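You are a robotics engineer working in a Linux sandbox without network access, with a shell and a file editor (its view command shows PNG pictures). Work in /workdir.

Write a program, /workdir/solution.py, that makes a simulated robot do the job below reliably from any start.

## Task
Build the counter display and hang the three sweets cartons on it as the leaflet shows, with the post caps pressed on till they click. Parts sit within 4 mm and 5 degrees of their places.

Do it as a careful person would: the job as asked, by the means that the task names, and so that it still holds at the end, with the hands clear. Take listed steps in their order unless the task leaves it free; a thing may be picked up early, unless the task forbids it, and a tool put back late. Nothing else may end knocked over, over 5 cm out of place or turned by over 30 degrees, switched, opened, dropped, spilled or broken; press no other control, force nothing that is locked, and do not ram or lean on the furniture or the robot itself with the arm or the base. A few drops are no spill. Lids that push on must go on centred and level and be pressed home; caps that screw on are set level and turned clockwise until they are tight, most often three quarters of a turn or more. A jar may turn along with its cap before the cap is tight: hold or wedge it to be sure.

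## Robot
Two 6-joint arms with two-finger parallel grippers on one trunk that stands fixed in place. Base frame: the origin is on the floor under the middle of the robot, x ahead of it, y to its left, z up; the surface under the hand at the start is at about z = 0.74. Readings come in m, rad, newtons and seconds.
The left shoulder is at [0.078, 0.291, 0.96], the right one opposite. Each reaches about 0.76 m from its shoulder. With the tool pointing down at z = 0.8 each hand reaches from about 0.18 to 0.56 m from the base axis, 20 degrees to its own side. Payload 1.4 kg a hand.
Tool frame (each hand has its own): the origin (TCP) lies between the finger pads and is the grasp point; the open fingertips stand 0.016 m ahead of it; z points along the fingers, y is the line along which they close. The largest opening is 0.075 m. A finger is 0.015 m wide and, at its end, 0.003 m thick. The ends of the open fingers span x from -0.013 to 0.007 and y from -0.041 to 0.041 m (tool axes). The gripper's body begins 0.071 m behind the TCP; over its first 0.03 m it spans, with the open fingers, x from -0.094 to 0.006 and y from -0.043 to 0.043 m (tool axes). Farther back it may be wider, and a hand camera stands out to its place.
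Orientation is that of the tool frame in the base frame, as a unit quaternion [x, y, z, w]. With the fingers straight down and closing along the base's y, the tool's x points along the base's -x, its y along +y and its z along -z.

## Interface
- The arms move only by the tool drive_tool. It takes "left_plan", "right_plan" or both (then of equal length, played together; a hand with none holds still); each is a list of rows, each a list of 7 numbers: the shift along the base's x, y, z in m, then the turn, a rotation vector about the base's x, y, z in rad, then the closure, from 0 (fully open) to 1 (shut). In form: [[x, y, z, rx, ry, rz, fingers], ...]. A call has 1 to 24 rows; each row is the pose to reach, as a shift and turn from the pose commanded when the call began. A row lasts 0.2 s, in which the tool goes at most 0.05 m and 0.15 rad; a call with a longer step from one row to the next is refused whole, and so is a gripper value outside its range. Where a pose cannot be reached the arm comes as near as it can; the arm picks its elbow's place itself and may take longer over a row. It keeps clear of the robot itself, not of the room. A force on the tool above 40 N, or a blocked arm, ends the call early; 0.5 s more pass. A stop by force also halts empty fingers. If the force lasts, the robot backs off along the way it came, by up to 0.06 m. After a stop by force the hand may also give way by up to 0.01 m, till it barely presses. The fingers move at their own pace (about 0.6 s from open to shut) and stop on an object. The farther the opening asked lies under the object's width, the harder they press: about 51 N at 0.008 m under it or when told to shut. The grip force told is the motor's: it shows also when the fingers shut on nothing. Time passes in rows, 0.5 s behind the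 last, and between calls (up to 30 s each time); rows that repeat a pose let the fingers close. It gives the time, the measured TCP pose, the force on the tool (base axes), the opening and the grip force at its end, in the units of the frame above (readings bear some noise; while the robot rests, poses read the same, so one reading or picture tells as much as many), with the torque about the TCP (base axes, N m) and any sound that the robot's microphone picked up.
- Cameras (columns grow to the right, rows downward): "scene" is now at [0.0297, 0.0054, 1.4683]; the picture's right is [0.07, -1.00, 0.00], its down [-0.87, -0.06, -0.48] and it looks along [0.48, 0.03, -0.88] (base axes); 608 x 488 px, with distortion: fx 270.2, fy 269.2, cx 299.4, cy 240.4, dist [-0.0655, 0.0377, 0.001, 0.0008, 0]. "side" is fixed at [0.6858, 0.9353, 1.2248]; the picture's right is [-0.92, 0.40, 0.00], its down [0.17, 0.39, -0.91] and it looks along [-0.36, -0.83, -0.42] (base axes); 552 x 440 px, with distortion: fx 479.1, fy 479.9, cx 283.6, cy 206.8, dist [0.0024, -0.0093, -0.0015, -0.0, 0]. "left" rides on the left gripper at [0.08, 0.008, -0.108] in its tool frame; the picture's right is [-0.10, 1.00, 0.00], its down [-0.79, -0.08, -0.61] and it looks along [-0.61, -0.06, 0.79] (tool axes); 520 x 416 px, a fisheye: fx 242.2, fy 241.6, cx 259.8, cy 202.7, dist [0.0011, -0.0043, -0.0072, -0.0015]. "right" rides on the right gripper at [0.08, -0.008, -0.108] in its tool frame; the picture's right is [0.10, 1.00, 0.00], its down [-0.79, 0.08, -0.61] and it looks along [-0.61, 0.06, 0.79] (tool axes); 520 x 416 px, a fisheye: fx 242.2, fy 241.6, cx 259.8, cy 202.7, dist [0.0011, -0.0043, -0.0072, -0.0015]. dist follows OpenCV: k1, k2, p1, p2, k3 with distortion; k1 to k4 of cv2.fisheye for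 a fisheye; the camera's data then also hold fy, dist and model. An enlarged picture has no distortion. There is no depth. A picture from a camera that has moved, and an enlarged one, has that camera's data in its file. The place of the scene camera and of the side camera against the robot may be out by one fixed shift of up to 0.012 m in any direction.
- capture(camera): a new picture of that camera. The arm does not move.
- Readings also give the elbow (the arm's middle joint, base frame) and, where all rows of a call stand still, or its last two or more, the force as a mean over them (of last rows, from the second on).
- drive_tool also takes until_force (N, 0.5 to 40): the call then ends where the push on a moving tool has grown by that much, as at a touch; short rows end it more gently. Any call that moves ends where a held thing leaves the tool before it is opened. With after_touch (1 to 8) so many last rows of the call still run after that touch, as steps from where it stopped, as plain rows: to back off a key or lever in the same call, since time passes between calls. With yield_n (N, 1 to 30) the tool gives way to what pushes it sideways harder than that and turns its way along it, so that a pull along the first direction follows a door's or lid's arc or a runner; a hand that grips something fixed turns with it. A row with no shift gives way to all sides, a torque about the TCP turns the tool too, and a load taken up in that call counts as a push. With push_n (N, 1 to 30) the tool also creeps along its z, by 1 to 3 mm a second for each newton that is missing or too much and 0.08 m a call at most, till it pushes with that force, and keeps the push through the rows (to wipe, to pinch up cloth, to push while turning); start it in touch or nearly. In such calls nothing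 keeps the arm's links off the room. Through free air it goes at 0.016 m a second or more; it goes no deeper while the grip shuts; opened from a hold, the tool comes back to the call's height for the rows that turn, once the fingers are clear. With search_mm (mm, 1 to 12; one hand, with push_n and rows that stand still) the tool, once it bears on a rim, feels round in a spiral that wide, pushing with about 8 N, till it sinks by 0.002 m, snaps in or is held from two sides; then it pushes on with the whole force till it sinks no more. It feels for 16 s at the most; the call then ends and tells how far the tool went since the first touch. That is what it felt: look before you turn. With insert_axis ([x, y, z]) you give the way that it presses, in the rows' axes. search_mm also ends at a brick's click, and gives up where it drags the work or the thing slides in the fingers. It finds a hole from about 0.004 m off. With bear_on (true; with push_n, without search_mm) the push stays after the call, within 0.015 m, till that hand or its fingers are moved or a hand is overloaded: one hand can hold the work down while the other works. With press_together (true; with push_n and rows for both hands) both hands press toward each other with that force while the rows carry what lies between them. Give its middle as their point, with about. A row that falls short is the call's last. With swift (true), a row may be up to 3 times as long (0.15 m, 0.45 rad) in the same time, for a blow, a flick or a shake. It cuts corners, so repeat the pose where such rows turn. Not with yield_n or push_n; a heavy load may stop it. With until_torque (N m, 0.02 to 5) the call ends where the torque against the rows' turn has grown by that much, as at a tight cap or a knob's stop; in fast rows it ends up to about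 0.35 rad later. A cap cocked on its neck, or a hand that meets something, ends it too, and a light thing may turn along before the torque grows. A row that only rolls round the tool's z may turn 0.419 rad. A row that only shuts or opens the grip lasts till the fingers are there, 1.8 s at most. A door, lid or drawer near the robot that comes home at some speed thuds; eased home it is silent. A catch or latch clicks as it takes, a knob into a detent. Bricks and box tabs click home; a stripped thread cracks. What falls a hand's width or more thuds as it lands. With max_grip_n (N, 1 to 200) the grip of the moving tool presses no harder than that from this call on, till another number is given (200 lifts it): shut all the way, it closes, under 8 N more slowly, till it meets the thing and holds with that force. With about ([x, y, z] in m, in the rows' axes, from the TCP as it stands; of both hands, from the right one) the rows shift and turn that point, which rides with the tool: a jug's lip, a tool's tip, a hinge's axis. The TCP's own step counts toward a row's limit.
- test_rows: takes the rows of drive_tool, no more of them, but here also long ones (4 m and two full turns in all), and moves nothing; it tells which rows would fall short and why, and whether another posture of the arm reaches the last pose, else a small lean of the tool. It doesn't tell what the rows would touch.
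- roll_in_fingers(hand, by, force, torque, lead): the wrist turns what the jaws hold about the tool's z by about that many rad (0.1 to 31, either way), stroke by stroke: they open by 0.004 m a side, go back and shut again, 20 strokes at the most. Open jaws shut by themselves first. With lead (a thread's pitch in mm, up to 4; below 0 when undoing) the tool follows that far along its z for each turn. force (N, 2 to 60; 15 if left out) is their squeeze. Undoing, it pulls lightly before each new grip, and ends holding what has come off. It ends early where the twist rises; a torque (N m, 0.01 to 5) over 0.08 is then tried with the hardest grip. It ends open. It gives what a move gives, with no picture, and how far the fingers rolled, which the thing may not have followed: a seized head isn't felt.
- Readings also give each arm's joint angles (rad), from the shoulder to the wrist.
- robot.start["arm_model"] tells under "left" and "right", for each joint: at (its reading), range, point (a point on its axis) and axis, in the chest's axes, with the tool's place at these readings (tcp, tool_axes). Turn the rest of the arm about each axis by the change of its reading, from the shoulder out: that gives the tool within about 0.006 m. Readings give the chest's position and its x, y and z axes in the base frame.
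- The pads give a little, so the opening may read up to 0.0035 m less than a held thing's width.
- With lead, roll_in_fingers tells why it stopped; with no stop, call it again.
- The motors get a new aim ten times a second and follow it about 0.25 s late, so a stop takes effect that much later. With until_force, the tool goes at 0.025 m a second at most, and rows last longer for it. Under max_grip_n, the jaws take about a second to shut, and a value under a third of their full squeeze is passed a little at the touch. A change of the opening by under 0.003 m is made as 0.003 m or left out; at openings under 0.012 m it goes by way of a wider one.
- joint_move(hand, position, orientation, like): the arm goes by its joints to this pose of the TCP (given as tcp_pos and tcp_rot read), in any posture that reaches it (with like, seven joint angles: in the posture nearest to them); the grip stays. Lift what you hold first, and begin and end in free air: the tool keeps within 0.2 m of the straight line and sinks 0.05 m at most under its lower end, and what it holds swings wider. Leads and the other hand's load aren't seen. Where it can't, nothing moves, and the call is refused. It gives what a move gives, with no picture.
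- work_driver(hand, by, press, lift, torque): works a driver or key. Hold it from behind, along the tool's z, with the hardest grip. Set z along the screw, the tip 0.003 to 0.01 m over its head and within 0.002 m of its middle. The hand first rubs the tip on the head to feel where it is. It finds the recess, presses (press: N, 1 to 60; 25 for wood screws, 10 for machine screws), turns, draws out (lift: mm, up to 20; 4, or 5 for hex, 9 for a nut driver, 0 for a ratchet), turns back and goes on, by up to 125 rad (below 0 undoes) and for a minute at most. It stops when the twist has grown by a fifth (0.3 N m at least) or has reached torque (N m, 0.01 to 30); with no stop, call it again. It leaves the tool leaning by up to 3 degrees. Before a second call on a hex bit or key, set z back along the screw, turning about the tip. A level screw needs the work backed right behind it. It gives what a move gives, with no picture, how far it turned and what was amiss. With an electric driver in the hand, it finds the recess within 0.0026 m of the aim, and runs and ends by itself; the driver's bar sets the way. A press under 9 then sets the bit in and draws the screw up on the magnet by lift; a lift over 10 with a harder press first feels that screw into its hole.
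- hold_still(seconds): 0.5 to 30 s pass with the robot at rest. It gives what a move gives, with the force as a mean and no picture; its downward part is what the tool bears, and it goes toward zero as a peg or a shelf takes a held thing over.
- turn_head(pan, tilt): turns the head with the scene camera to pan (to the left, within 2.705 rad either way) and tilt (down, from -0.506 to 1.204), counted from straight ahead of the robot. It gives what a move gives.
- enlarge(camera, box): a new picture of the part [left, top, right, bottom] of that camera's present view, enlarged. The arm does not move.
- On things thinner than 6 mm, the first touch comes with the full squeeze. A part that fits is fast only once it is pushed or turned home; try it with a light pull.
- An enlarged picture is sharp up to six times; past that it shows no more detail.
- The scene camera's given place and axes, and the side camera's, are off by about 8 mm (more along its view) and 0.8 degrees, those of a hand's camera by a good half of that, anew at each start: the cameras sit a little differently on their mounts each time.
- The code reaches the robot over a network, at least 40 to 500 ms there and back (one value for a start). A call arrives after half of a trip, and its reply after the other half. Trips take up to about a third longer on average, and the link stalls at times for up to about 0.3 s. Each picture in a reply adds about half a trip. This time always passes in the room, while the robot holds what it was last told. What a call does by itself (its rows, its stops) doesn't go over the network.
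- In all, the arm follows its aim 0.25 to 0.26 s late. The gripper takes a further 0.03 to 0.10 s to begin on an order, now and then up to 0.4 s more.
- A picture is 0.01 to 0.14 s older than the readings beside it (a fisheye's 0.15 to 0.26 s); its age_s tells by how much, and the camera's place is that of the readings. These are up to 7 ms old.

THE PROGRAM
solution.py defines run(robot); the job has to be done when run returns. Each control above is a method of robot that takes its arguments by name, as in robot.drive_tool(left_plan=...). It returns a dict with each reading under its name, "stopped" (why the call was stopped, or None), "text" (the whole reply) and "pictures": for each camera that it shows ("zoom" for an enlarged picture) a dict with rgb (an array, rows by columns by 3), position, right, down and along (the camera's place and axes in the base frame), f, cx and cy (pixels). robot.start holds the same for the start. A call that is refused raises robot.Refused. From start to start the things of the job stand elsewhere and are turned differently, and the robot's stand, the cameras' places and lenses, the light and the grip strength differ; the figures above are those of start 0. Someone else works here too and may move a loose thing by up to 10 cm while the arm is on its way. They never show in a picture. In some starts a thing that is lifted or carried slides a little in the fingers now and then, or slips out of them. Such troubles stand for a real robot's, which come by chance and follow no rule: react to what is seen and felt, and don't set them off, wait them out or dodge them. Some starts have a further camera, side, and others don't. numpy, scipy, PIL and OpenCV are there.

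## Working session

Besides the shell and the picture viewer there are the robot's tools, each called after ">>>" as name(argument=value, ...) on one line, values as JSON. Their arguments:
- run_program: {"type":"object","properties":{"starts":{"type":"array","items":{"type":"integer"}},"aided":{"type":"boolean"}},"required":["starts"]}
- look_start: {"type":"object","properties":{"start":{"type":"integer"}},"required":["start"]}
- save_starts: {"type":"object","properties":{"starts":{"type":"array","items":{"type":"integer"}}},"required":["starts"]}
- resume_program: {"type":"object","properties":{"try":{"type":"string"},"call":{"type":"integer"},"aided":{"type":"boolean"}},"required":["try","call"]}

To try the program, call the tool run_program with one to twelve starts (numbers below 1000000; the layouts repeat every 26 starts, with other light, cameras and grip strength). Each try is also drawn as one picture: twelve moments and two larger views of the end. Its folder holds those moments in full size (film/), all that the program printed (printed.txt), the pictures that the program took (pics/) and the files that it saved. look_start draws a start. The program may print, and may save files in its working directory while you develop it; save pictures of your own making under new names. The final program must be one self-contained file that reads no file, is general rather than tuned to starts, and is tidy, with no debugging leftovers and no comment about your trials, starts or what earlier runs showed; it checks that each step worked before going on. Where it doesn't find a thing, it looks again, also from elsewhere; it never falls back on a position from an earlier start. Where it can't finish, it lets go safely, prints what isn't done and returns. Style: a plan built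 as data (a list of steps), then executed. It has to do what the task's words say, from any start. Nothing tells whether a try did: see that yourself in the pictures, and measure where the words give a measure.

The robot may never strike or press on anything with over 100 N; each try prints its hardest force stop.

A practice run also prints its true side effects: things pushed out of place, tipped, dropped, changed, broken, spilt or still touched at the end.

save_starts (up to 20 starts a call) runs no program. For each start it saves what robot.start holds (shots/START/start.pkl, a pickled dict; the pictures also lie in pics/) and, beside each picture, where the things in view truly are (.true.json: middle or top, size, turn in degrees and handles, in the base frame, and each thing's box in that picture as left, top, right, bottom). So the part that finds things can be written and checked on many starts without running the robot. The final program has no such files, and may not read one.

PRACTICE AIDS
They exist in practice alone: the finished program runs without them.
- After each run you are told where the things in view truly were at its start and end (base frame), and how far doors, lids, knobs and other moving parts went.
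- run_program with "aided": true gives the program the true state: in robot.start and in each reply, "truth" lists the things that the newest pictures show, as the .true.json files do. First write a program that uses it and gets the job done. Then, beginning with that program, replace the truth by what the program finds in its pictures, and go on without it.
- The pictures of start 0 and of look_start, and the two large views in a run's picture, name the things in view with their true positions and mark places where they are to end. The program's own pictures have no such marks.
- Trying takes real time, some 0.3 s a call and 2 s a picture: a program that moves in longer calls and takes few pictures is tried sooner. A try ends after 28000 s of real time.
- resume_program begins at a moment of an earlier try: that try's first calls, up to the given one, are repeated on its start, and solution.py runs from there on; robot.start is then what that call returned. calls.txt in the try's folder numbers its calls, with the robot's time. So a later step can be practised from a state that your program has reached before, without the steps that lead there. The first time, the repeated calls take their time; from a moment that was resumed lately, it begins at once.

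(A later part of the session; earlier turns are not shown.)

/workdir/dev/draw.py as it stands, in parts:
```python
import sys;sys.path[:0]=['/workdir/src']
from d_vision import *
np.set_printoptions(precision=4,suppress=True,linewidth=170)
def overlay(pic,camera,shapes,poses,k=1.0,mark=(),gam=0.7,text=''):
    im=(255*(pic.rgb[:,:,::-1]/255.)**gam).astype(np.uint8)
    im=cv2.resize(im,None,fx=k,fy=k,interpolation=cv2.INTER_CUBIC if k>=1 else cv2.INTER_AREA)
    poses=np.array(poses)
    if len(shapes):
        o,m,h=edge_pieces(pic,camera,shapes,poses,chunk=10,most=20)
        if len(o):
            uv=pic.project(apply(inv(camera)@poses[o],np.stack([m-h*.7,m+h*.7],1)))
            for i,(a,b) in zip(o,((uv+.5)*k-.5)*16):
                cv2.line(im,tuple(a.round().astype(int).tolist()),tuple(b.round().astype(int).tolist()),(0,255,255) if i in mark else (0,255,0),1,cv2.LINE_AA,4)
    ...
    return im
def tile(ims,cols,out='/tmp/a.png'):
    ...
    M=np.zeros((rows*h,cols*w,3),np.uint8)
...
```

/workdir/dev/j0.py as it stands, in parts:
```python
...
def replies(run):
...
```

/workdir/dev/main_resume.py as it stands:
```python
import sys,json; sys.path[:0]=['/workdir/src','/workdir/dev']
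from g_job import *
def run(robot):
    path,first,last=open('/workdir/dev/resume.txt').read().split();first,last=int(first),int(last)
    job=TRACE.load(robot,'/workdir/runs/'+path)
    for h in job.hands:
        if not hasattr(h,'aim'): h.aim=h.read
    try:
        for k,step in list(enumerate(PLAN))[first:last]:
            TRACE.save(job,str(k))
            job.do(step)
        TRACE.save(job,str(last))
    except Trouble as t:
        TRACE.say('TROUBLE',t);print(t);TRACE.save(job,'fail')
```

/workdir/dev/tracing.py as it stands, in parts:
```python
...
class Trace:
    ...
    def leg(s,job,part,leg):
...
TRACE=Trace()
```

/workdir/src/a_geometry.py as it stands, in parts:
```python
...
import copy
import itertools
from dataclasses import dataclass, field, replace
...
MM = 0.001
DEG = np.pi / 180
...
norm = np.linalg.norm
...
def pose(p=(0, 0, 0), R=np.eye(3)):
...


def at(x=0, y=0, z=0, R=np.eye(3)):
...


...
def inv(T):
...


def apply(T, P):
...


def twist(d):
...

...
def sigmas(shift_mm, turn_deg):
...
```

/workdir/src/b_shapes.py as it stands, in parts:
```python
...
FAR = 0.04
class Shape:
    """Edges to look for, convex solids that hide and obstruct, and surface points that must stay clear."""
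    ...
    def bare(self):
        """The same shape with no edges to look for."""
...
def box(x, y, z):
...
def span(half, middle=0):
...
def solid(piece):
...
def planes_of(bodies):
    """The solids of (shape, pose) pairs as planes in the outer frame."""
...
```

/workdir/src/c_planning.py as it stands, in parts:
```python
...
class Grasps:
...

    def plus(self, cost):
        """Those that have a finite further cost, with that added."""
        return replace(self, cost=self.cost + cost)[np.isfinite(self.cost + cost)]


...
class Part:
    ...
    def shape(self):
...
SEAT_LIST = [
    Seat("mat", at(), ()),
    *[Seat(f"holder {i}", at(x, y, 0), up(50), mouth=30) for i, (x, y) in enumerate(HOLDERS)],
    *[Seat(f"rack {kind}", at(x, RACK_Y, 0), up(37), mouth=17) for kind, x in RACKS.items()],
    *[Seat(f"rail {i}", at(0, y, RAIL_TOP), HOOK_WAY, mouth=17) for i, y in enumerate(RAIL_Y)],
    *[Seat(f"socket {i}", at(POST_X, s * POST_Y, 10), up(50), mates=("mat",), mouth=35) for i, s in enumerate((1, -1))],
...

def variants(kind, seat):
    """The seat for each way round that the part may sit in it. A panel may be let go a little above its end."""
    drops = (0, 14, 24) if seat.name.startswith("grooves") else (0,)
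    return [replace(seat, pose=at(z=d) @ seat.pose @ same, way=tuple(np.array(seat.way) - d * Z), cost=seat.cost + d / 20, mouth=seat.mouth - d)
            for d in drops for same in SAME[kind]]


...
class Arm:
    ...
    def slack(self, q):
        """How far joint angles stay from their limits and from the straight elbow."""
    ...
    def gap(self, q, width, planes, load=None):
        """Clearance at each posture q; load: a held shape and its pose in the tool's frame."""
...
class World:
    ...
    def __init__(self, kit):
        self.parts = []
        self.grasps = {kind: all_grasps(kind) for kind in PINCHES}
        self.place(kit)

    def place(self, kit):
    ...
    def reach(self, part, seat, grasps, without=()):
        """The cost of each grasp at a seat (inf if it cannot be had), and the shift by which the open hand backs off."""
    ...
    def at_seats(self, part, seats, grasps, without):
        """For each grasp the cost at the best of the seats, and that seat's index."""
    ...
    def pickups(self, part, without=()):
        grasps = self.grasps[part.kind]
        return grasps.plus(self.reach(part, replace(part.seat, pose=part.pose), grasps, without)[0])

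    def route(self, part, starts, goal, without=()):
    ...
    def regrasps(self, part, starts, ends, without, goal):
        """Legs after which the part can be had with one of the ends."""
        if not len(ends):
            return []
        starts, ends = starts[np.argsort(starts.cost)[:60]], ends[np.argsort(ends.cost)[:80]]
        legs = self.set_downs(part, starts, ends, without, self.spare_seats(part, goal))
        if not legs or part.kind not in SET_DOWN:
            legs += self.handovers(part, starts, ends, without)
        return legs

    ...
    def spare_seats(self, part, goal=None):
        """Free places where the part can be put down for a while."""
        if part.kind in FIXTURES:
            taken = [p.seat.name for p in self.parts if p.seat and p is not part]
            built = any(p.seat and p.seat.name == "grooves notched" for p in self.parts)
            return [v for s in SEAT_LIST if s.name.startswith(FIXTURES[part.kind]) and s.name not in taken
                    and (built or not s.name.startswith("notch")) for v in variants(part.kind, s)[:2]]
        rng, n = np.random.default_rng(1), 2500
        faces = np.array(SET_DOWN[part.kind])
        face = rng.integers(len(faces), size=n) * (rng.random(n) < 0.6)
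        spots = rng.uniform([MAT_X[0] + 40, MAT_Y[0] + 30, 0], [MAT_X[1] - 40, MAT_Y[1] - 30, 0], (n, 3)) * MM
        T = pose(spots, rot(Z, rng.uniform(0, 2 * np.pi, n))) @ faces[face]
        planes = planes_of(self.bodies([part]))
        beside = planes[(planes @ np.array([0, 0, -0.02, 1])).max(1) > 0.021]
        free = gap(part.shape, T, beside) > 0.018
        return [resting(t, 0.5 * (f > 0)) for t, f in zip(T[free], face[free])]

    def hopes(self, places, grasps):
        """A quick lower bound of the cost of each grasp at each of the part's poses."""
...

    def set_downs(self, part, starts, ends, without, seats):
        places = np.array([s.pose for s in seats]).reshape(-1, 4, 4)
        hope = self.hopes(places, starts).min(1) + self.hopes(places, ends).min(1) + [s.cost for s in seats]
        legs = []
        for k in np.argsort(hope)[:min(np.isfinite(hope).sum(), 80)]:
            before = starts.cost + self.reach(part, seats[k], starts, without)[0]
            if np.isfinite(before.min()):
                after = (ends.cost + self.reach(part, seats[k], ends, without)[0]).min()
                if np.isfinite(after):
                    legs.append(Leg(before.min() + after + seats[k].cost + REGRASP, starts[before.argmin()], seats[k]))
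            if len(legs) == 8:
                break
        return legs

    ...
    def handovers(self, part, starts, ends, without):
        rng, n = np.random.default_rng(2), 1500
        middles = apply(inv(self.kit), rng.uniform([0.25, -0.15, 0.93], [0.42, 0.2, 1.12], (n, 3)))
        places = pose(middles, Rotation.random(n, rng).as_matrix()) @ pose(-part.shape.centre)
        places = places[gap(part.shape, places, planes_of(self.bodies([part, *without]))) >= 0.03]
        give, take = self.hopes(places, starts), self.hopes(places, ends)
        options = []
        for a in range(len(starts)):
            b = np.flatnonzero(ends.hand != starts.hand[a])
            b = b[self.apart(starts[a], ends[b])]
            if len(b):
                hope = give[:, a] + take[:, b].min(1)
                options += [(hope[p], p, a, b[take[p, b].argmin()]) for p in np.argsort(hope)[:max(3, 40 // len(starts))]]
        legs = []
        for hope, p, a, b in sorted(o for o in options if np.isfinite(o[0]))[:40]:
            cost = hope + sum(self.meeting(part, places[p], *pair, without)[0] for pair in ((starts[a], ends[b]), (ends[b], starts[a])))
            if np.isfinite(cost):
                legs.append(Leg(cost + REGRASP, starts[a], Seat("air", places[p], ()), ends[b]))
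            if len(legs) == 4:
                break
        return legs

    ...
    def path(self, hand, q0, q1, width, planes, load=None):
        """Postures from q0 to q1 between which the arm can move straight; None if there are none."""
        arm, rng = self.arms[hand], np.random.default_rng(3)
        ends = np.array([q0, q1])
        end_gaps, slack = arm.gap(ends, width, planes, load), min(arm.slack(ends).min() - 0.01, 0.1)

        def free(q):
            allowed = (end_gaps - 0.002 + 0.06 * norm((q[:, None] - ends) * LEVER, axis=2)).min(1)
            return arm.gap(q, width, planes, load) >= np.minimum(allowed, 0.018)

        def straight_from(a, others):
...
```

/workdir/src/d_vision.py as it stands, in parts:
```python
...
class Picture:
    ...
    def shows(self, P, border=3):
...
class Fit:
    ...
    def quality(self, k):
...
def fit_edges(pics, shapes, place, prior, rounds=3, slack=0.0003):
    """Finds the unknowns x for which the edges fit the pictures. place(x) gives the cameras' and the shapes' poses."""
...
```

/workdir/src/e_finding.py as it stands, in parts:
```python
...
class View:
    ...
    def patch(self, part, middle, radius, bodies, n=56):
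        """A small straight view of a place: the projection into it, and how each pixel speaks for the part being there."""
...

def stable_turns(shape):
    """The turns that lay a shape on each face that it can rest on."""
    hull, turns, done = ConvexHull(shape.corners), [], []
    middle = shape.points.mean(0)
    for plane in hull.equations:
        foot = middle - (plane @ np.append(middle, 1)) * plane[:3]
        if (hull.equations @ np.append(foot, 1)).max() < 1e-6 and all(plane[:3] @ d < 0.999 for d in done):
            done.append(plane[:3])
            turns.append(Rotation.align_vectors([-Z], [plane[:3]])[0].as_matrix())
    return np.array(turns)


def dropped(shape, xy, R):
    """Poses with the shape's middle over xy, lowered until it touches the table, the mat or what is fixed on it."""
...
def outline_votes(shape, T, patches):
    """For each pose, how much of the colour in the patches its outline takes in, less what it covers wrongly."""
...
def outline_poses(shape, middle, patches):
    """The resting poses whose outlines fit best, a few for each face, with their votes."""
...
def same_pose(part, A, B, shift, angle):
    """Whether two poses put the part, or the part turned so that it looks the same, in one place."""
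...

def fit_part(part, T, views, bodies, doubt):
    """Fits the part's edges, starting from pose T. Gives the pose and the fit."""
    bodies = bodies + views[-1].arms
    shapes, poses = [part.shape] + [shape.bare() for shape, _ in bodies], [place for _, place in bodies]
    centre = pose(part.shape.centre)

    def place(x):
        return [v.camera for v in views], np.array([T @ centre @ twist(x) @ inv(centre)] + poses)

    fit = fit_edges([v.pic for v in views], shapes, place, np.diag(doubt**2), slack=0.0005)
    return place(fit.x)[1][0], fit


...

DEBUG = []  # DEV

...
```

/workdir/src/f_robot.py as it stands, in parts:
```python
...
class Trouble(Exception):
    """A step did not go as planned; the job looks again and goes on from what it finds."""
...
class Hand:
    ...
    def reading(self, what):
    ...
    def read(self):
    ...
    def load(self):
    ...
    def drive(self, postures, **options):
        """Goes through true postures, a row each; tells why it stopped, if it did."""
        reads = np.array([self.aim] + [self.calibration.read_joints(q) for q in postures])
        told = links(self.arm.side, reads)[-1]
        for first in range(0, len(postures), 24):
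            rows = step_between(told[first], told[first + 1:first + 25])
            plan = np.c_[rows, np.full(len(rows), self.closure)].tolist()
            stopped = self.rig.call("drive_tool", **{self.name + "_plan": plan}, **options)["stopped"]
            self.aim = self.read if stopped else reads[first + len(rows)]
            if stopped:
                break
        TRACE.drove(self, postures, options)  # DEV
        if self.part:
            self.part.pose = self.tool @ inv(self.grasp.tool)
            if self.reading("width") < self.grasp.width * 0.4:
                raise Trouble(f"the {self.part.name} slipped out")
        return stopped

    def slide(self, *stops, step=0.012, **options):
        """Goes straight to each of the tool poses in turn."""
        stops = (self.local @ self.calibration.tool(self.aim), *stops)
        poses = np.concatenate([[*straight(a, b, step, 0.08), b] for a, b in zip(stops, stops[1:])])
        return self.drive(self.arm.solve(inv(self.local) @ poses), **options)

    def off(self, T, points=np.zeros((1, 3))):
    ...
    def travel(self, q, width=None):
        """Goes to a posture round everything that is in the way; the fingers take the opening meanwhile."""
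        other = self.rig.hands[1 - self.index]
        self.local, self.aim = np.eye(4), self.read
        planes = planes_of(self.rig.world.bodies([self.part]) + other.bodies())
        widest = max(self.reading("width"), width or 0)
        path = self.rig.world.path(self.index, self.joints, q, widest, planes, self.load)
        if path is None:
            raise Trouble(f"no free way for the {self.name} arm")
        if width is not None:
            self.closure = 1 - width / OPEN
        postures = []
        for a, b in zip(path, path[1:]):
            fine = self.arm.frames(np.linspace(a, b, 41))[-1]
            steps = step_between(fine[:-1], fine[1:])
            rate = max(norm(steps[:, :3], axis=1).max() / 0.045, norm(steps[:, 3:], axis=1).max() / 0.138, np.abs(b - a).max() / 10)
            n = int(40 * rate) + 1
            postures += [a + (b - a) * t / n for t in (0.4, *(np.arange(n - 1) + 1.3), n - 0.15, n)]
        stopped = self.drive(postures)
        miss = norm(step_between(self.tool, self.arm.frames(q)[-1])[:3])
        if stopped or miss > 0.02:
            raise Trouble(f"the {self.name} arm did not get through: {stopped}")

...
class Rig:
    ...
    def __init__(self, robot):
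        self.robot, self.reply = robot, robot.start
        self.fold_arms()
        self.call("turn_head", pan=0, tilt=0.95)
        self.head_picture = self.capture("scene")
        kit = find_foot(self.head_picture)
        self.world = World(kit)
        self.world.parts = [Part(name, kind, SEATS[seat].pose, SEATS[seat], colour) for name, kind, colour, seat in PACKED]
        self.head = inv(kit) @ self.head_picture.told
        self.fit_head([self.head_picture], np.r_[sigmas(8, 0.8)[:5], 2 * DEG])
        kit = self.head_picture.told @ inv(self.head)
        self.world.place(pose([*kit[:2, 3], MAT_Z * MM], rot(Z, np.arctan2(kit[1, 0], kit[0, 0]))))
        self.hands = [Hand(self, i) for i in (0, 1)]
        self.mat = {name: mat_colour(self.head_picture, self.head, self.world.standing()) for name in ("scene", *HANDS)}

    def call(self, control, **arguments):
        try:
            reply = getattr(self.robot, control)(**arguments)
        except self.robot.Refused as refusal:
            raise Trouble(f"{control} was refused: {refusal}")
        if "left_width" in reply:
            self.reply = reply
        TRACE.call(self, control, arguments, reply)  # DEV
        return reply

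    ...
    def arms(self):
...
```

View /workdir/runs/013_start27/film.png

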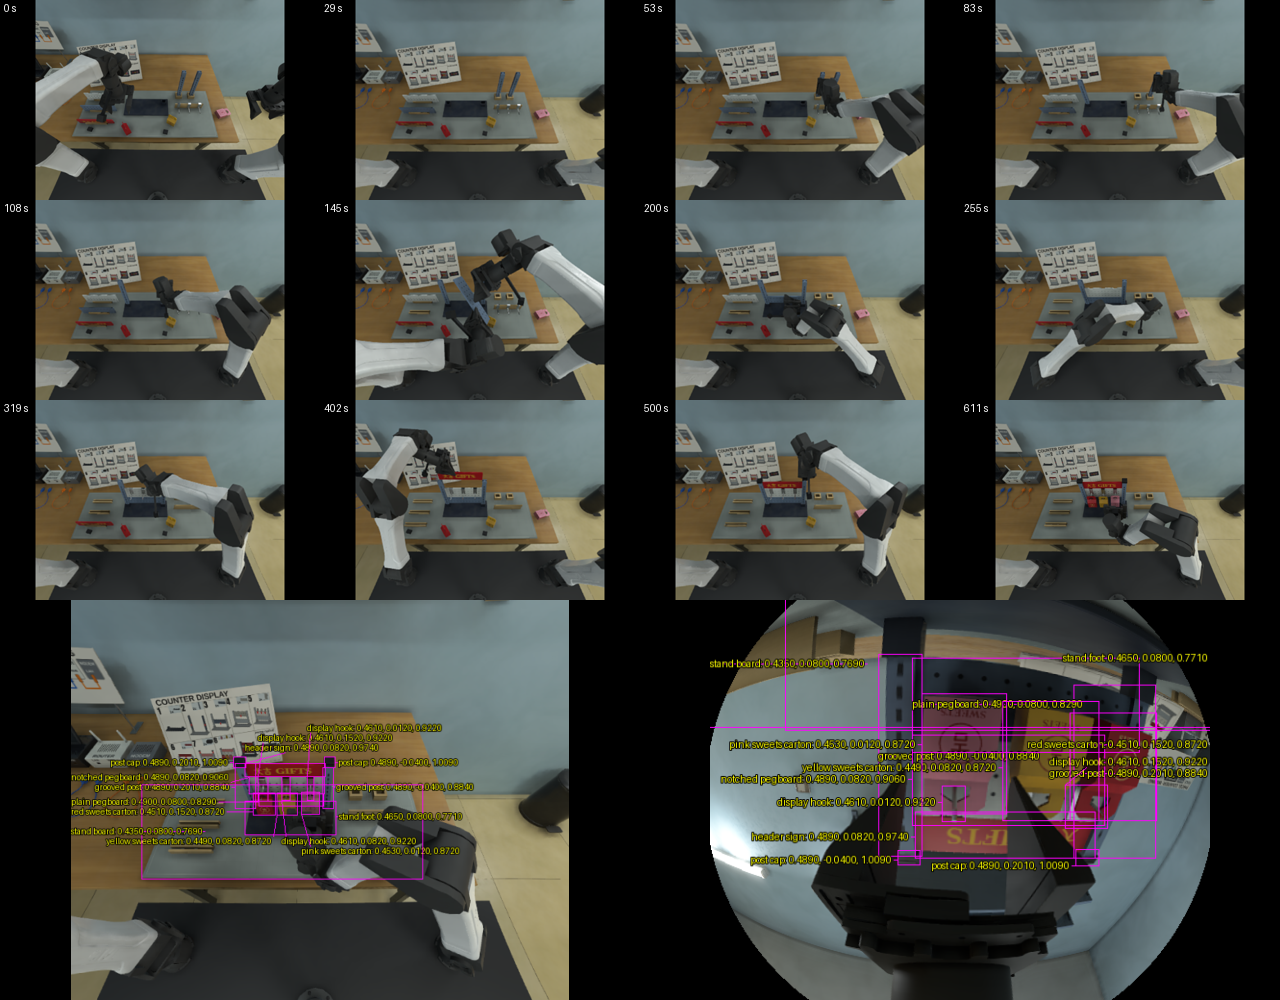

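```bash
cd /workdir; grep -v ' miss ' runs/013_start27/trace.txt | grep -v 'until_force\|^$' | sed 's/| post.*//; s/| notched.*//' | cut -c1-175; cat runs/013_start27/printed.txt | head
```

```text
[154 0/137] STATE 3 call 154
[154 0/137] leg notched pegboard 1.2 left at [-2.0, 35.0, 92.0] z [0.77, 0.0, -0.64] w49 -> grooves notched [25.0, 0.0, 115.0]
[160 217/148] look001 l m0.52/346 cam[-1.3 0.1 -0.9 0.2 0.6 0.3] 
[164 224/152]    drive left 1 {'max_grip_n': 50.0} F [0.5, -0.4, -0.3] w 0.0479 54.1 
[168 225/157] look002 l m0.58/571 cam[-0.9 -0.7 -0.5 0.2 0.0 0.0] 
[174 231/166] look003 l m0.55/724 cam[-2.4 -1.3 1.6 0.1 -0.3 0.1] 
[176 234/169] probe 13.0
[177 241/175] entered 1.8
[181 244/179] look004 l m0.58/259 cam[0.4 -0.2 0.6 0.1 0.1 -0.1] 
[181 244/179] STATE 4 call 181
[181 244/179] leg hook 1.6 left at [-27.0, 0.0, -25.0] z [0.77, 0.0, -0.64] w4 -> notch 0 [25.0, 70.0, 192.0]
[184 248/183] look005 l m0.55/318 cam[0.5 -1.2 -0.4 0.2 -0.3 0.1] | hook q0.58 d[-1.6 0.0 -0.0 -0.0 -0.6 0.2] ERR[0.1, 0.0, -0.0] yaw0 tilt 1/1
[186 253/185]    drive left 1 {'max_grip_n': 50.0} F [-0.7, 1.6, -0.8] w 0.0027 54.3 
[189 255/189] look006 l m0.54/170 cam[2.0 -0.8 1.4 0.2 0.0 0.1] | hook q0.60 d[-0.5 -0.3 0.4 0.4 0.9 0.1] ERR[-0.1, -0.3, 1.2] yaw-1 tilt 1/1
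[192 260/195] look007 l m0.58/305 cam[-1.0 1.0 0.3 -0.0 0.0 0.1] | hook q0.68 d[0.4 -0.1 -0.3 0.1 -0.7 -0.1] ERR[0.9, -0.0, 1.7] yaw0 tilt 1/1 
[195 265/198] probe 11.1
[196 266/199] entered 0.4
[200 269/203] look008 l m0.53/349 cam[-0.1 0.2 -0.2 0.1 0.2 -0.0] | hook q0.48 d[1.6 -0.0 -1.4 -0.2 -1.0 -0.3] ERR[0.6, -0.6, 0.6] yaw0 tilt 0/1
[200 269/203] STATE 5 call 200
[200 269/203] leg hook 1.6 right at [-26.0, 0.0, -25.0] z [0.71, 0.0, -0.71] w4 -> notch 1 [25.0, 0.0, 192.0]
[204 279/209] look009 r m0.58/270 cam[0.7 0.4 0.6 0.0 0.2 0.0] | hook q0.59 d[-0.6 0.1 -0.4 -0.2 -1.1 0.2] ERR[1.1, 0.1, -0.4] yaw0 tilt 1/1
[206 283/212]    drive right 1 {'max_grip_n': 50.0} F [-0.2, -0.2, 1.0] w 0.0027 54.3 
[209 285/216] look010 r m0.58/200 cam[-0.7 0.3 0.8 0.1 -0.1 0.0] | hook q0.49 d[-1.5 0.4 0.2 0.6 -0.3 0.6] ERR[-1.0, -0.6, 0.8] yaw1 tilt 2/1
[212 290/220] look011 r m0.56/336 cam[0.7 1.5 -0.8 -0.1 0.2 0.1] | hook q0.65 d[0.4 0.2 0.3 0.1 0.9 -0.5] ERR[-0.3, 0.0, 1.1] yaw-0 tilt 1/1 
[216 295/225] probe 13.8
[217 296/226] entered 0.6
[221 299/230] look012 r m0.52/408 cam[-0.9 0.6 1.2 0.0 -0.1 0.0] | hook q0.44 d[-0.3 0.8 -0.5 -0.2 -0.8 -0.0] ERR[0.9, -0.1, 0.4] yaw-0 tilt 0/0
[221 299/230] STATE 6 call 221
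[221 299/230] leg hook 1.8 right at [-26.0, 0.0, -25.0] z [0.71, 0.0, -0.71] w4 -> notch 2 [25.0, -70.0, 192.0]
[226 307/236] look013 r m0.60/341 cam[-0.3 0.6 0.4 0.1 -0.0 0.0] | hook q0.53 d[-0.0 0.0 -0.7 -0.6 -1.6 0.1] ERR[1.6, 0.0, -0.7] yaw0 tilt 2/1
[229 313/239]    drive right 1 {'max_grip_n': 50.0} F [0.5, 0.7, 0.4] w 0.0027 53.9 
[232 315/243] look014 r m0.59/166 cam[-1.0 0.1 0.0 0.0 -0.2 0.0] | hook q0.52 d[-1.8 0.4 0.5 1.3 1.3 0.1] ERR[-0.2, -0.4, 0.5] yaw1 tilt 1/2
[235 319/249] look015 r m0.55/339 cam[1.3 -0.1 -0.5 -0.2 0.1 0.0] | hook q0.66 d[-0.6 -0.0 0.0 0.5 -0.4 0.0] ERR[0.1, 0.5, 0.6] yaw-0 tilt 1/1 
[237 323/251] probe 13.4
[238 324/253] entered 0.1
[242 327/256] look016 r m0.54/469 cam[-0.2 -0.5 1.1 -0.1 -0.2 0.0] | hook q0.47 d[-0.1 0.4 -0.4 -0.1 -0.9 -0.1] ERR[1.5, 0.2, -0.4] yaw-0 tilt 0/0
[242 327/256] STATE 7 call 242
[242 327/257] leg sign 8.3 left at [0.0, 33.0, 43.0] z [0.0, -0.26, -0.97] w6 -> air [-179.0, -74.0, 223.0]
[248 338/265] look017 l m0.60/380 cam[0.6 -0.5 -0.9 0.0 -0.1 -0.2] | sign q0.64 d[1.2 0.8 -0.0 0.2 -2.9 0.1] ERR[1.2, 0.8, -0.0] yaw0 tilt 3/0
[251 343/269]    drive left 1 {'max_grip_n': 50.0} F [-0.3, -0.3, 0.3] w 0.0053 54.2 
[255 344/273] look018 l m0.63/567 cam[0.3 -0.8 -0.2 -0.1 0.0 -0.1] | sign q0.55 d[0.0 -0.1 1.0 1.2 0.6 0.6] ERR[0.5, 0.8, 0.3] yaw1 tilt 3/2
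[259 350/281] look019 l m0.55/513 cam[1.0 1.0 0.1 -0.1 0.0 -0.1] | sign q0.59 d[0.3 -0.3 -1.2 -1.0 -0.4 -0.3] ERR[0.2, -0.1, -1.0] yaw0 tilt 39/39
[263 357/291] look020 r m0.55/603 cam[-1.1 1.3 1.0 -0.1 -0.2 0.0] | sign q0.73 d[-0.5 -0.5 1.0 -0.6 -0.3 -0.1] ERR[0.4, 0.6, -0.3] yaw-0 tilt 39/39
[266 363/296]    drive right 1 {'max_grip_n': 50.0} F [-0.2, -0.3, 0.3] w 0.0053 54.4 
[271 369/303] look021 r m0.53/586 cam[0.3 0.8 0.5 -0.2 0.0 -0.0] | sign q0.69 d[-0.6 2.5 -1.4 0.6 0.2 -0.3] ERR[0.2, 1.0, -0.9] yaw-0 tilt 39/39
[271 369/304] leg sign 6.0 right at [1.0, -39.0, 43.0] z [-0.0, 0.86, -0.51] w6 -> air [-156.0, 69.0, 342.0]
[275 374/310] look022 r m0.65/513 cam[-0.6 -0.4 0.2 -0.1 -0.1 0.3] | sign q0.71 d[-0.2 0.4 -0.2 -0.1 -0.1 0.1] ERR[0.3, 0.0, -0.3] yaw-0 tilt 52/52
[280 383/319] look023 l m0.61/348 cam[0.7 0.1 0.2 0.0 0.0 0.5] | sign q0.59 d[0.1 -0.5 0.1 0.4 0.2 0.1] ERR[0.3, -0.5, -0.2] yaw0 tilt 52/52
[283 389/324]    drive left 1 {'max_grip_n': 50.0} F [-0.8, -1.0, -0.4] w 0.0053 54.1 
[290 399/335] look024 l m0.57/509 cam[1.4 -0.0 -0.2 -0.1 -0.1 0.2] | sign q0.65 d[0.0 -2.5 1.1 -0.4 0.1 0.3] ERR[-0.6, -1.3, 0.0] yaw0 tilt 52/52
[290 399/335] leg sign 1.3 left at [0.0, 39.0, 40.0] z [-0.0, -0.86, -0.51] w6 -> grooves sign [25.0, 0.0, 200.0]
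[296 402/342] look025 l m0.57/986 cam[0.9 -0.7 0.1 -0.0 -0.2 -0.1] | sign q0.70 d[-0.1 1.2 -0.3 0.4 -0.4 -0.1] ERR[0.5, -0.3, 0.4] yaw-0 tilt 1/1 
[298 406/346] probe 13.3
[299 409/349] entered 0.8
[304 412/353] look026 l m0.58/483 cam[1.0 -0.7 0.8 -0.1 -0.1 -0.0] | sign q0.59 d[-0.2 -0.4 -0.5 -0.1 -0.7 0.2] ERR[0.1, -1.8, -0.6] yaw0 tilt 1/0
[304 412/353] STATE 8 call 304
[304 412/353] leg cap 3.1 left at [-2.0, 0.0, 19.0] z [0.34, 0.0, -0.94] w29 -> top 0 [25.0, 120.0, 252.0]
[308 418/358] look027 l m0.52/313 cam[-0.1 -1.8 -1.4 0.0 0.0 -0.2]
[308 418/359] found cap [-166.0, 346.0, 8.0] ERR[0.1, 0.4, -0.3] yaw-2 tilt 2/0 0.90*0.71(t2) 0.89*0.48(t178) 0.78*0.51(t3)
[310 424/362]    drive left 1 {'max_grip_n': 30.0} F [0.2, 0.6, 1.5] w 0.0281 25.6 
[313 425/366] look029 l m0.53/295 cam[-0.7 -1.0 -0.8 0.1 -0.1 -0.2] | cap q0.74 d[-0.6 0.1 0.4 0.4 0.5 -0.1] ERR[-0.3, -0.0, 0.8] yaw0 tilt 2/2
[317 430/373] look030 l m0.59/602 cam[0.7 0.3 -0.6 -0.0 -0.1 -0.0] | cap q0.74 d[-0.1 0.0 0.1 -0.1 -0.4 0.2] ERR[0.1, -0.7, 0.4] yaw0 tilt 1/1 
[320 435/378] cap 0 [ 1.1 -0.4  1.7 -2.   0.   0.5] [1.3, -0.4, 2.5] , tilt: [-0.002, 0.949]
[321 436/379] cap 3 [ 0.3  0.2 -0.1 -0.2 -0.4  1.2] [0.6, -0.4, 6.7] , tilt: [-0.002, 0.949]
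[322 437/381] cap 8 [ 0.   0.8 -0.4 -0.5  6.8  2.5] [1.3, -0.9, 9.9] , tilt: [-0.002, 0.949]
[323 438/382] cap 13 [-0.2  0.3 -1.3  2.5 11.2  1.2] [1.3, 0.4, 14.8] , tilt: [-0.002, 0.949]
[324 440/384]    drive left 3 {} F [-0.3, 0.0, 15.4] w 0.0281 26.1  heard: snap
[324 440/384] cap 18 [-1.   1.  -2.7  1.3 14.5  2.6] [-0.3, 0.0, 15.4] , tilt: [-0.002, 0.949]
heard: snap
[325 441/385] cap 23 [-2.1  1.1 -4.1  6.7 19.5  0.9] [-0.3, 0.2, 21.6] , tilt: [-0.002, 0.949]
[326 442/387] cap 28 [-2.8  0.9 -6.4  6.7 27.6  0.3] [-0.9, -0.6, 22.6] , tilt: [-0.002, 0.949]
[332 447/394] look031 l m0.56/587 cam[2.0 0.2 -0.7 -0.0 -0.0 -0.2] | cap q0.76 d[0.6 -0.4 -0.6 0.4 0.3 -0.2] ERR[0.4, 0.2, -0.9] yaw0 tilt 0/0
[332 447/394] STATE 9 call 332
[332 447/394] leg cap 7.1 right at [0.0, 1.0, 20.0] z [0.0, -0.0, -1.0] w25 -> table [-81.0, -329.0, 0.0]
[338 458/402] look032 r m0.58/136 cam[0.6 -0.0 0.5 -0.1 0.0 -0.3]
[338 458/403] found cap [-177.0, -127.0, 7.0] ERR[-0.0, -0.0, -0.6] yaw-1 tilt 1/0 0.87*0.80(t1) 0.85*0.59(t4) 0.87*0.56(t178)
[343 467/407]    drive right 1 {'max_grip_n': 30.0} F [-1.5, 0.3, -0.5] w 0.0239 25.2 
[347 469/410] look034 r m0.68/197 cam[-0.4 -0.4 0.2 -0.1 -0.0 -0.1] | cap q0.75 d[-0.5 0.1 -1.3 0.2 0.1 0.2] ERR[-0.1, -0.1, -0.3] yaw0 tilt 1/0
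[351 474/417] look035 r m0.67/198 cam[0.1 -0.4 -1.0 0.0 0.1 -0.2] | cap q0.72 d[0.0 -0.0 0.1 -2.0 -0.1 -0.1] ERR[0.3, -0.2, 0.0] yaw1 tilt 2/1
[353 478/419] entered 1.6
[358 481/423] look036 r m0.62/113 cam[-0.2 -0.2 0.1 -0.0 -0.0 -0.1]
[358 481/424] found cap [-79.0, -329.0, 8.0] ERR[0.5, -0.1, -0.1] yaw-0 tilt 3/0 0.93*0.78(t3) 0.93*0.55(t176) 0.88*0.51(t74)
[358 481/424] leg cap 3.1 right at [6.0, 0.0, 18.0] z [-0.64, 0.0, -0.77] w29 -> top 1 [25.0, -120.0, 252.0]
[362 486/428] look038 r m0.53/149 cam[-1.4 0.4 1.1 -0.0 0.2 -0.1]
[362 486/428] found cap [-80.0, -329.0, 8.0] ERR[0.3, -0.2, 0.1] yaw-0 tilt 0/0 0.91*0.72(t0) 0.90*0.55(t178)
[364 492/431]    drive right 1 {'max_grip_n': 30.0} F [-0.8, -0.4, 0.5] w 0.0281 25.7 
[368 493/434] look040 r m0.58/229 cam[-0.1 0.1 -0.2 0.2 -0.1 0.1] | cap q0.71 d[-2.3 -0.1 0.4 1.8 0.2 0.2] ERR[0.0, -0.2, 0.4] yaw-1 tilt 2/2
[368 493/434] leg cap 1.1 right at [8.0, 0.0, 17.0] z [-0.64, -0.02, -0.77] w29 -> top 1 [25.0, -120.0, 252.0]
[372 500/442] look041 r m0.58/514 cam[-0.1 0.1 0.1 -0.2 -0.1 0.0] | cap q0.72 d[-0.3 -0.1 -0.1 0.1 -0.3 0.2] ERR[-0.3, 0.5, 0.9] yaw-0 tilt 0/0 
[375 504/447] cap 0 [ 0.8  1.1  1.2  3.7 -8.5 -2.8] [1.2, 0.3, 3.2] , tilt: [-0.002, 0.949]
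[376 506/448] cap 3 [ 0.3 -0.3 -0.1  1.6 -3.6 -6.4] [-1.1, -0.1, 1.7] , tilt: [-0.002, 0.949]
[377 507/450] cap 8 [-0.5 -0.3 -0.8 -0.4 -5.  -6.1] [1.1, 0.8, 9.0] , tilt: [-0.002, 0.949]
[378 508/451] cap 13 [ -1.2  -2.1  -3.6 -11.4   8.1  -5.9] [-0.1, -0.1, 12.8] , tilt: [-0.002, 0.949]
[379 509/453]    drive right 3 {} F [-0.3, -0.1, 14.5] w 0.0281 31.6  heard: snap
[379 509/453] cap 18 [ -1.4  -2.6  -4.7 -13.7  11.2  -9.3] [-0.3, -0.1, 14.5] , tilt: [-0.002, 0.949]
heard: snap
[380 511/454] cap 23 [ -3.6  -2.8  -7.8 -18.8  18.5  -7.4] [1.0, 0.4, 20.4] , tilt: [-0.002, 0.949]
[381 512/456] cap 28 [ -3.3  -3.9 -10.3 -25.   27.5  -9.4] [1.3, 0.3, 22.6] , tilt: [-0.002, 0.949]
[386 516/461] look042 r m0.56/354 cam[0.4 0.3 0.7 0.0 -0.1 -0.1] | cap q0.64 d[0.7 0.2 -0.5 -0.1 0.1 -0.3] ERR[0.5, 0.4, -0.5] yaw-0 tilt 0/0
[386 516/461] STATE 10 call 386
[386 516/461] leg red carton 2.1 right at [12.0, 0.0, 43.0] z [-0.77, 0.0, -0.64] w52 -> peg 0 [-12.0, 70.0, 76.0]
[391 524/467] look043 r m0.51/199 cam[-0.9 1.1 -0.3 -0.1 -0.2 0.0]
[391 524/467] found red carton [-170.0, 110.0, 49.0] ERR[-0.2, -0.1, 0.5] yaw-0 tilt 0/0 0.74*0.59(t0) 0.57*0.22(t177)
[394 530/471]    drive right 1 {'max_grip_n': 12.0} F [1.7, 0.5, 0.6] w 0.0513 7.6 
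[398 532/475] look045 r m0.56/401 cam[-0.5 -0.1 -0.7 -0.0 -0.1 0.1] | carton q0.53 d[-1.0 -0.3 3.2 0.1 1.1 -0.1] ERR[-0.2, -0.1, 1.2] yaw1 tilt 1/1
[398 532/475] leg red carton 0.7 right at [13.0, 0.0, 40.0] z [-0.75, -0.0, -0.66] w52 -> peg 0 [-12.0, 70.0, 76.0]
[402 540/484] look046 r m0.54/479 cam[0.8 0.3 -0.1 -0.1 0.0 -0.1] | carton q0.57 d[-0.1 0.1 0.1 -0.2 0.5 0.0] ERR[0.9, 0.3, 0.8] yaw0 tilt 1/1 | hook q0.41 d[0.1 0.9 -0.6 0.1 
[404 545/489] entered -1.0
[408 548/496] look047 r m0.53/574 cam[-0.0 0.4 0.7 -0.1 -0.1 -0.0] | carton q0.54 d[-2.0 0.1 -0.8 0.2 -0.0 0.6] ERR[-0.8, 0.3, 0.2] yaw0 tilt 0/0
[408 548/496] STATE 11 call 408
[408 548/496] leg yellow carton 2.0 right at [13.0, 0.0, 42.0] z [-0.87, 0.0, -0.5] w52 -> peg 1 [-12.0, 0.0, 76.0]
[411 551/499] look048 r m0.50/358 cam[-0.2 -0.1 0.6 0.1 0.1 0.2]
[411 551/499] found yellow carton [-109.0, -169.0, 50.0] ERR[5.0, -3.1, 1.6] yaw2 tilt 3/0 0.85*0.52(t3) 0.74*0.43(t7)
[415 559/504]    drive right 1 {'max_grip_n': 12.0} F [-0.1, -0.1, 0.6] w 0.0521 7.9 
[418 560/507] look050 r m0.58/449 cam[-0.5 -0.5 0.4 -0.1 0.2 -0.1] | carton q0.55 d[5.2 -0.2 -0.6 -0.4 -3.6 -2.8] ERR[1.2, -0.1, 0.4] yaw-0 tilt 0/0
[418 560/507] leg yellow carton 1.0 right at [7.0, 1.0, 42.0] z [-0.89, -0.04, -0.44] w52 -> peg 1 [-12.0, 0.0, 76.0]
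[421 563/511] look051 r m0.55/477 cam[-0.2 0.1 1.3 0.0 -0.2 -0.0] | carton q0.61 d[0.4 0.1 -0.1 0.0 -0.1 -0.6] ERR[-0.6, -0.5, -0.5] yaw-1 tilt 1/1 | hook q0.43 d[0.0 0.3 0.6 
[423 568/515] entered 0.5
[427 571/518] look052 r m0.50/579 cam[-0.1 -0.3 1.4 0.0 -0.1 -0.0] | carton q0.54 d[-2.6 -0.0 -2.3 -0.4 -1.2 -0.5] ERR[-0.1, -0.1, -0.1] yaw0 tilt 1/1
[427 571/519] STATE 12 call 427
[427 571/519] leg pink carton 1.5 right at [14.0, 0.0, 40.0] z [-0.98, 0.0, -0.17] w52 -> peg 2 [-12.0, -70.0, 76.0]
[432 581/526] look053 r m0.63/59 cam[-0.1 -0.7 -0.7 -0.1 0.1 -0.3]
[432 581/527] found pink carton [-45.0, -527.0, 9.0] ERR[-0.2, -0.4, 0.6] yaw-0 tilt 90/90 0.88*0.62(t90)
[435 588/530]    drive right 1 {'max_grip_n': 12.0} F [0.2, -1.0, 1.6] w 0.0513 8.0 
[439 589/534] look055 r m0.58/327 cam[-0.3 -0.4 0.1 -0.2 -0.0 -0.1] | carton q0.56 d[1.4 -0.1 -2.2 0.4 -0.1 -0.1] ERR[0.1, -0.5, 0.7] yaw-0 tilt 90/90
[439 589/534] leg pink carton 0.9 right at [12.0, 0.0, 42.0] z [-0.99, -0.0, -0.17] w52 -> peg 2 [-12.0, -70.0, 76.0]
[445 602/546] look056 r m0.53/933 cam[0.3 0.8 -0.1 0.0 0.2 0.1] | carton q0.55 d[0.1 0.1 0.0 0.0 0.1 0.1] ERR[-0.0, -0.0, 0.9] yaw0 tilt 0/0 | hook q0.55 d[-0.2 0.0 0.1 0.5 -0
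[447 607/550] entered -0.4
[452 610/554] look057 r m0.52/1063 cam[-1.1 0.5 1.4 0.4 -0.0 -0.1] | carton q0.59 d[0.2 -0.3 -0.5 -0.3 0.1 -0.1] ERR[0.2, 0.2, 0.2] yaw0 tilt 0/1
[452 610/555] STATE 13 call 452
```

```bash
cd /workdir; python3 - <<'E'
p='src/c_planning.py';s=open(p).read()
# world: own random numbers, later world, putting aside
s=s.replace('''        self.parts = []
''','''        self.parts = []
        self.rng = np.random.default_rng(0)
        self.whim = 0.0     # random cost on each grasp, so that a try after a setback differs
''')
s=s.replace("rng, n = np.random.default_rng(1), 2500","rng, n = self.rng, 2500")
s=s.replace("rng, n = np.random.default_rng(2), 1500","rng, n = self.rng, 1500")
s=s.replace("arm, rng = self.arms[hand], np.random.default_rng(3)","arm, rng = self.arms[hand], self.rng")
s=s.replace('''        return grasps.plus(self.reach(part, replace(part.seat, pose=part.pose), grasps, without)[0])
''','''        cost = self.reach(part, replace(part.seat, pose=part.pose), grasps, without)[0]
        return grasps.plus(cost + self.whim * self.rng.random(len(cost)))

    def enders(self, part, goal, without=()):
        """The grasps with which a part can be brought into the goal seat."""
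        grasps = self.grasps[part.kind]
        return grasps.plus(self.at_seats(part, variants(part.kind, goal), grasps, without)[0])

    def built(self):
        """The world as it will be when the packed parts are in the display, with no loose things."""
        later = copy.copy(self)
        later.parts = [Part(kind, kind, seat.pose, seat) for kind, start in BUILT.items() for seat in SEAT_LIST
                       if seat.name.startswith(start)]
        return later

    def asides(self, part, goal):
        """Legs that bring a loose part to where it is out of the way and can still be had once the display stands."""
        later, seats = self.built(), self.spare_seats(part)
        lanes = [(LANE, at(y=y)) for y in (-80, 80)] + [(LANE, p.pose) for p in self.parts if p.seat and p.seat.name.startswith("rail")]
        room = np.array([gap(part.shape, np.array([s.pose for s in seats]), planes_of([lane])) for lane in lanes])
        seats = [replace(s, cost=s.cost + 2 * c) for s, c in zip(seats, (1 - room / FAR).clip(0, 1.5).sum(0))]
        legs = self.set_downs(part, self.pickups(part).best(60), later.enders(part, goal).best(80), (), seats, later)
        return sorted(legs, key=lambda leg: leg.cost)
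''')
s=s.replace('''            grasps = self.grasps[part.kind]
            ends = grasps.plus(self.at_seats(part, seats, grasps, without)[0])
''','''            ends = self.enders(part, goal, without)
''')
s=s.replace("starts, ends = starts[np.argsort(starts.cost)[:60]], ends[np.argsort(ends.cost)[:80]]","starts, ends = starts.best(60), ends.best(80)")
s=s.replace('''    def plus(self, cost):''','''    def best(self, count):
        return self[np.argsort(self.cost)[:count]]

    def plus(self, cost):''')
s=s.replace('''    def set_downs(self, part, starts, ends, without, seats):
        places = np.array([s.pose for s in seats]).reshape(-1, 4, 4)
        hope = self.hopes(places, starts).min(1) + self.hopes(places, ends).min(1) + [s.cost for s in seats]
''','''    def set_downs(self, part, starts, ends, without, seats, later=None):
        places = np.array([s.pose for s in seats]).reshape(-1, 4, 4)
        hope = sum(self.hopes(places, grasps).min(1, initial=np.inf) for grasps in (starts, ends)) + [s.cost for s in seats]
''')
s=s.replace("after = (ends.cost + self.reach(part, seats[k], ends, without)[0]).min()","after = (ends.cost + (later or self).reach(part, seats[k], ends, without)[0]).min()")
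s=s.replace('''

def variants(''','''
BUILT = {"foot": "mat", "post": "socket", "plain": "grooves plain", "notched": "grooves notched", "hook": "notch", "sign": "grooves sign"}
LANE = Shape(solid(box((-250, 0), span(50), (-60, 150))), spacing=1000)


def variants(''',1)
open(p,'w').write(s)

p='src/e_finding.py';s=open(p).read()
a=s.index("def fit_part");b=s.index("DEBUG = []")
s=s[:a]+'''def fit_part(part, T, views, bodies, spread):
    """Fits the part's edges, starting from pose T, with this spread in the kit's axes. Gives the pose and its match."""
    bodies = bodies + views[-1].arms
    shapes, poses = [part.shape] + [shape.bare() for shape, _ in bodies], [place for _, place in bodies]
    centre = pose(apply(T, part.shape.centre))

    def place(x):
        return [v.camera for v in views], np.array([centre @ twist(x) @ inv(centre) @ T] + poses)

    fit = fit_edges([v.pic for v in views], shapes, place, np.diag(spread**2), slack=0.0005)
    return place(fit.x)[1][0], fit.quality(0)


def laid_flat(shape, T):
    """The nearest pose in which the shape rests on a face, if there is one near."""
    downs = -stable_turns(shape)[:, 2] @ T[:3, :3].T
    down = downs[downs[:, 2].argmin()]
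    if down[2] < -np.cos(12 * DEG):
        return dropped(shape, apply(T, shape.centre)[None, :2], Rotation.align_vectors([-Z], [down])[0].as_matrix() @ T[:3, :3])[0]


def identify(part, middle, views, bodies):
    """The part's pose at a spot, and how well the pictures agree with it."""
    radius = 1.7 * part.shape.radius
    patches = [(v, v.patch(part, middle, radius, bodies)) for v in views if v.pic.shows(apply(inv(v.camera), middle[None]))[0]]
    patches.sort(key=lambda p: -p[1][1].clip(0).sum() * np.sqrt(p[0].pic.focal[0] / norm(p[0].eye - middle)))
    patches = [p for k, p in enumerate(patches) if all(norm(p[0].eye - q[0].eye) > 0.03 for q in patches[:k])][:3]
    if not patches:
        return 0, None
    views, patches = (list(column) for column in zip(*patches))
    options = []
    for vote, T in outline_poses(part.shape, middle, patches):
        if vote > 0.35 and len(options) < 8 and (not options or vote > options[0][0] - 0.12) and not any(
                same_pose(part, T, other, 0.01, 0.4) for _, other in options):
            options.append((vote, T))
    options = [T for _, T in options] + ([] if part.pose is None else [part.pose])
    found = [(0, None)]
    for start in options:
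        for T, spread, odds in ((laid_flat(part.shape, start), sigmas((3, 3, 0.5), (0.7, 0.7, 6)), 1), (start, sigmas(2, 6), 0.9)):
            if T is not None:
                T, match = fit_part(part, T, views, bodies, spread)
                vote = outline_votes(part.shape, T[None], patches)[0]
                found.append((odds * vote * match, T))
                DEBUG.append((odds * vote, match, 0, 0, T, views))  # DEV
    return max(found, key=lambda f: f[0])


'''+s[b:]
s=s.replace("def stable_turns(shape):","@functools.cache\ndef stable_turns(shape):")
open(p,'w').write(s)
s=open('src/a_geometry.py').read().replace("import itertools","import functools\nimport itertools");open('src/a_geometry.py','w').write(s)

p='src/f_robot.py';s=open(p).read()
s=s.replace('''            self.part.pose = self.tool @ inv(self.grasp.tool)
            if self.reading("width") < self.grasp.width * 0.4:
                raise Trouble(f"the {self.part.name} slipped out")
        return stopped
''','''            self.part.pose = self.tool @ inv(self.grasp.tool)
        for hand in self.rig.hands:
            hand.feel()
        return stopped

    def feel(self):
        if self.part and self.reading("width") < self.grasp.width * 0.4:
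            part, self.part, self.grasp = self.part, None, None
            part.lose()
            raise Trouble(f"the {part.name} slipped out of the {self.name} hand")
''')
s=s.replace('''        self.robot, self.reply = robot, robot.start
''','''        self.robot, self.reply, self.clicks = robot, robot.start, 0
''')
s=s.replace('''            self.reply = reply
        TRACE''','''            self.reply = reply
        self.clicks += any(sound in reply.get("heard", "") for sound in ("snap", "click"))
        TRACE''')
s=s.replace('''        path = self.rig.world.path(self.index, self.joints, q, widest, planes, self.load)
        if path is None:
''','''        path = self.rig.world.path(self.index, self.joints, q, widest, planes, self.load)
        if path is None or self.arm.slack(q) < 0 or self.arm.gap(q[None], width or widest, planes, self.load)[0] < -2 * MM:
''')
open(p,'w').write(s)
E
python3 - <<'E'
import sys;sys.path[:0]=['/workdir/dev']
from j0 import *
for n,c,a,r,p in replies('013_start27'):
    if 'heard' in r['text']: print(n,[k for k in r if 'heard' in k or 'sound' in k],r.get('heard'),repr(r['text'][-80:]))
E
```

```text
324 ['heard'] snap '0, 0.0001], [-0.0003, -0.0001, 1.0]]\nhead pan, tilt: [-0.002, 0.949]\nheard: snap'
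379 ['heard'] snap '0.0, 1.0, 0.0], [-0.0002, 0.0, 1.0]]\nhead pan, tilt: [-0.002, 0.949]\nheard: snap'
```

```bash
cd /workdir/dev; cat > v0.py <<'E'
from j0 import *
from g_job import *
ims=[]
for k in (5,8,13,16):
    d=pickle.load(open('/workdir/runs/013_start27/looks/%03d.pkl'%k,'rb'))
    ims+=[p.rgb[:,:,::-1] for p in d['pics'][1:3]]
tile([cv2.resize(i,(400,320)) for i in ims],4)
E
python3 v0.py
```

```text
(no output)
```

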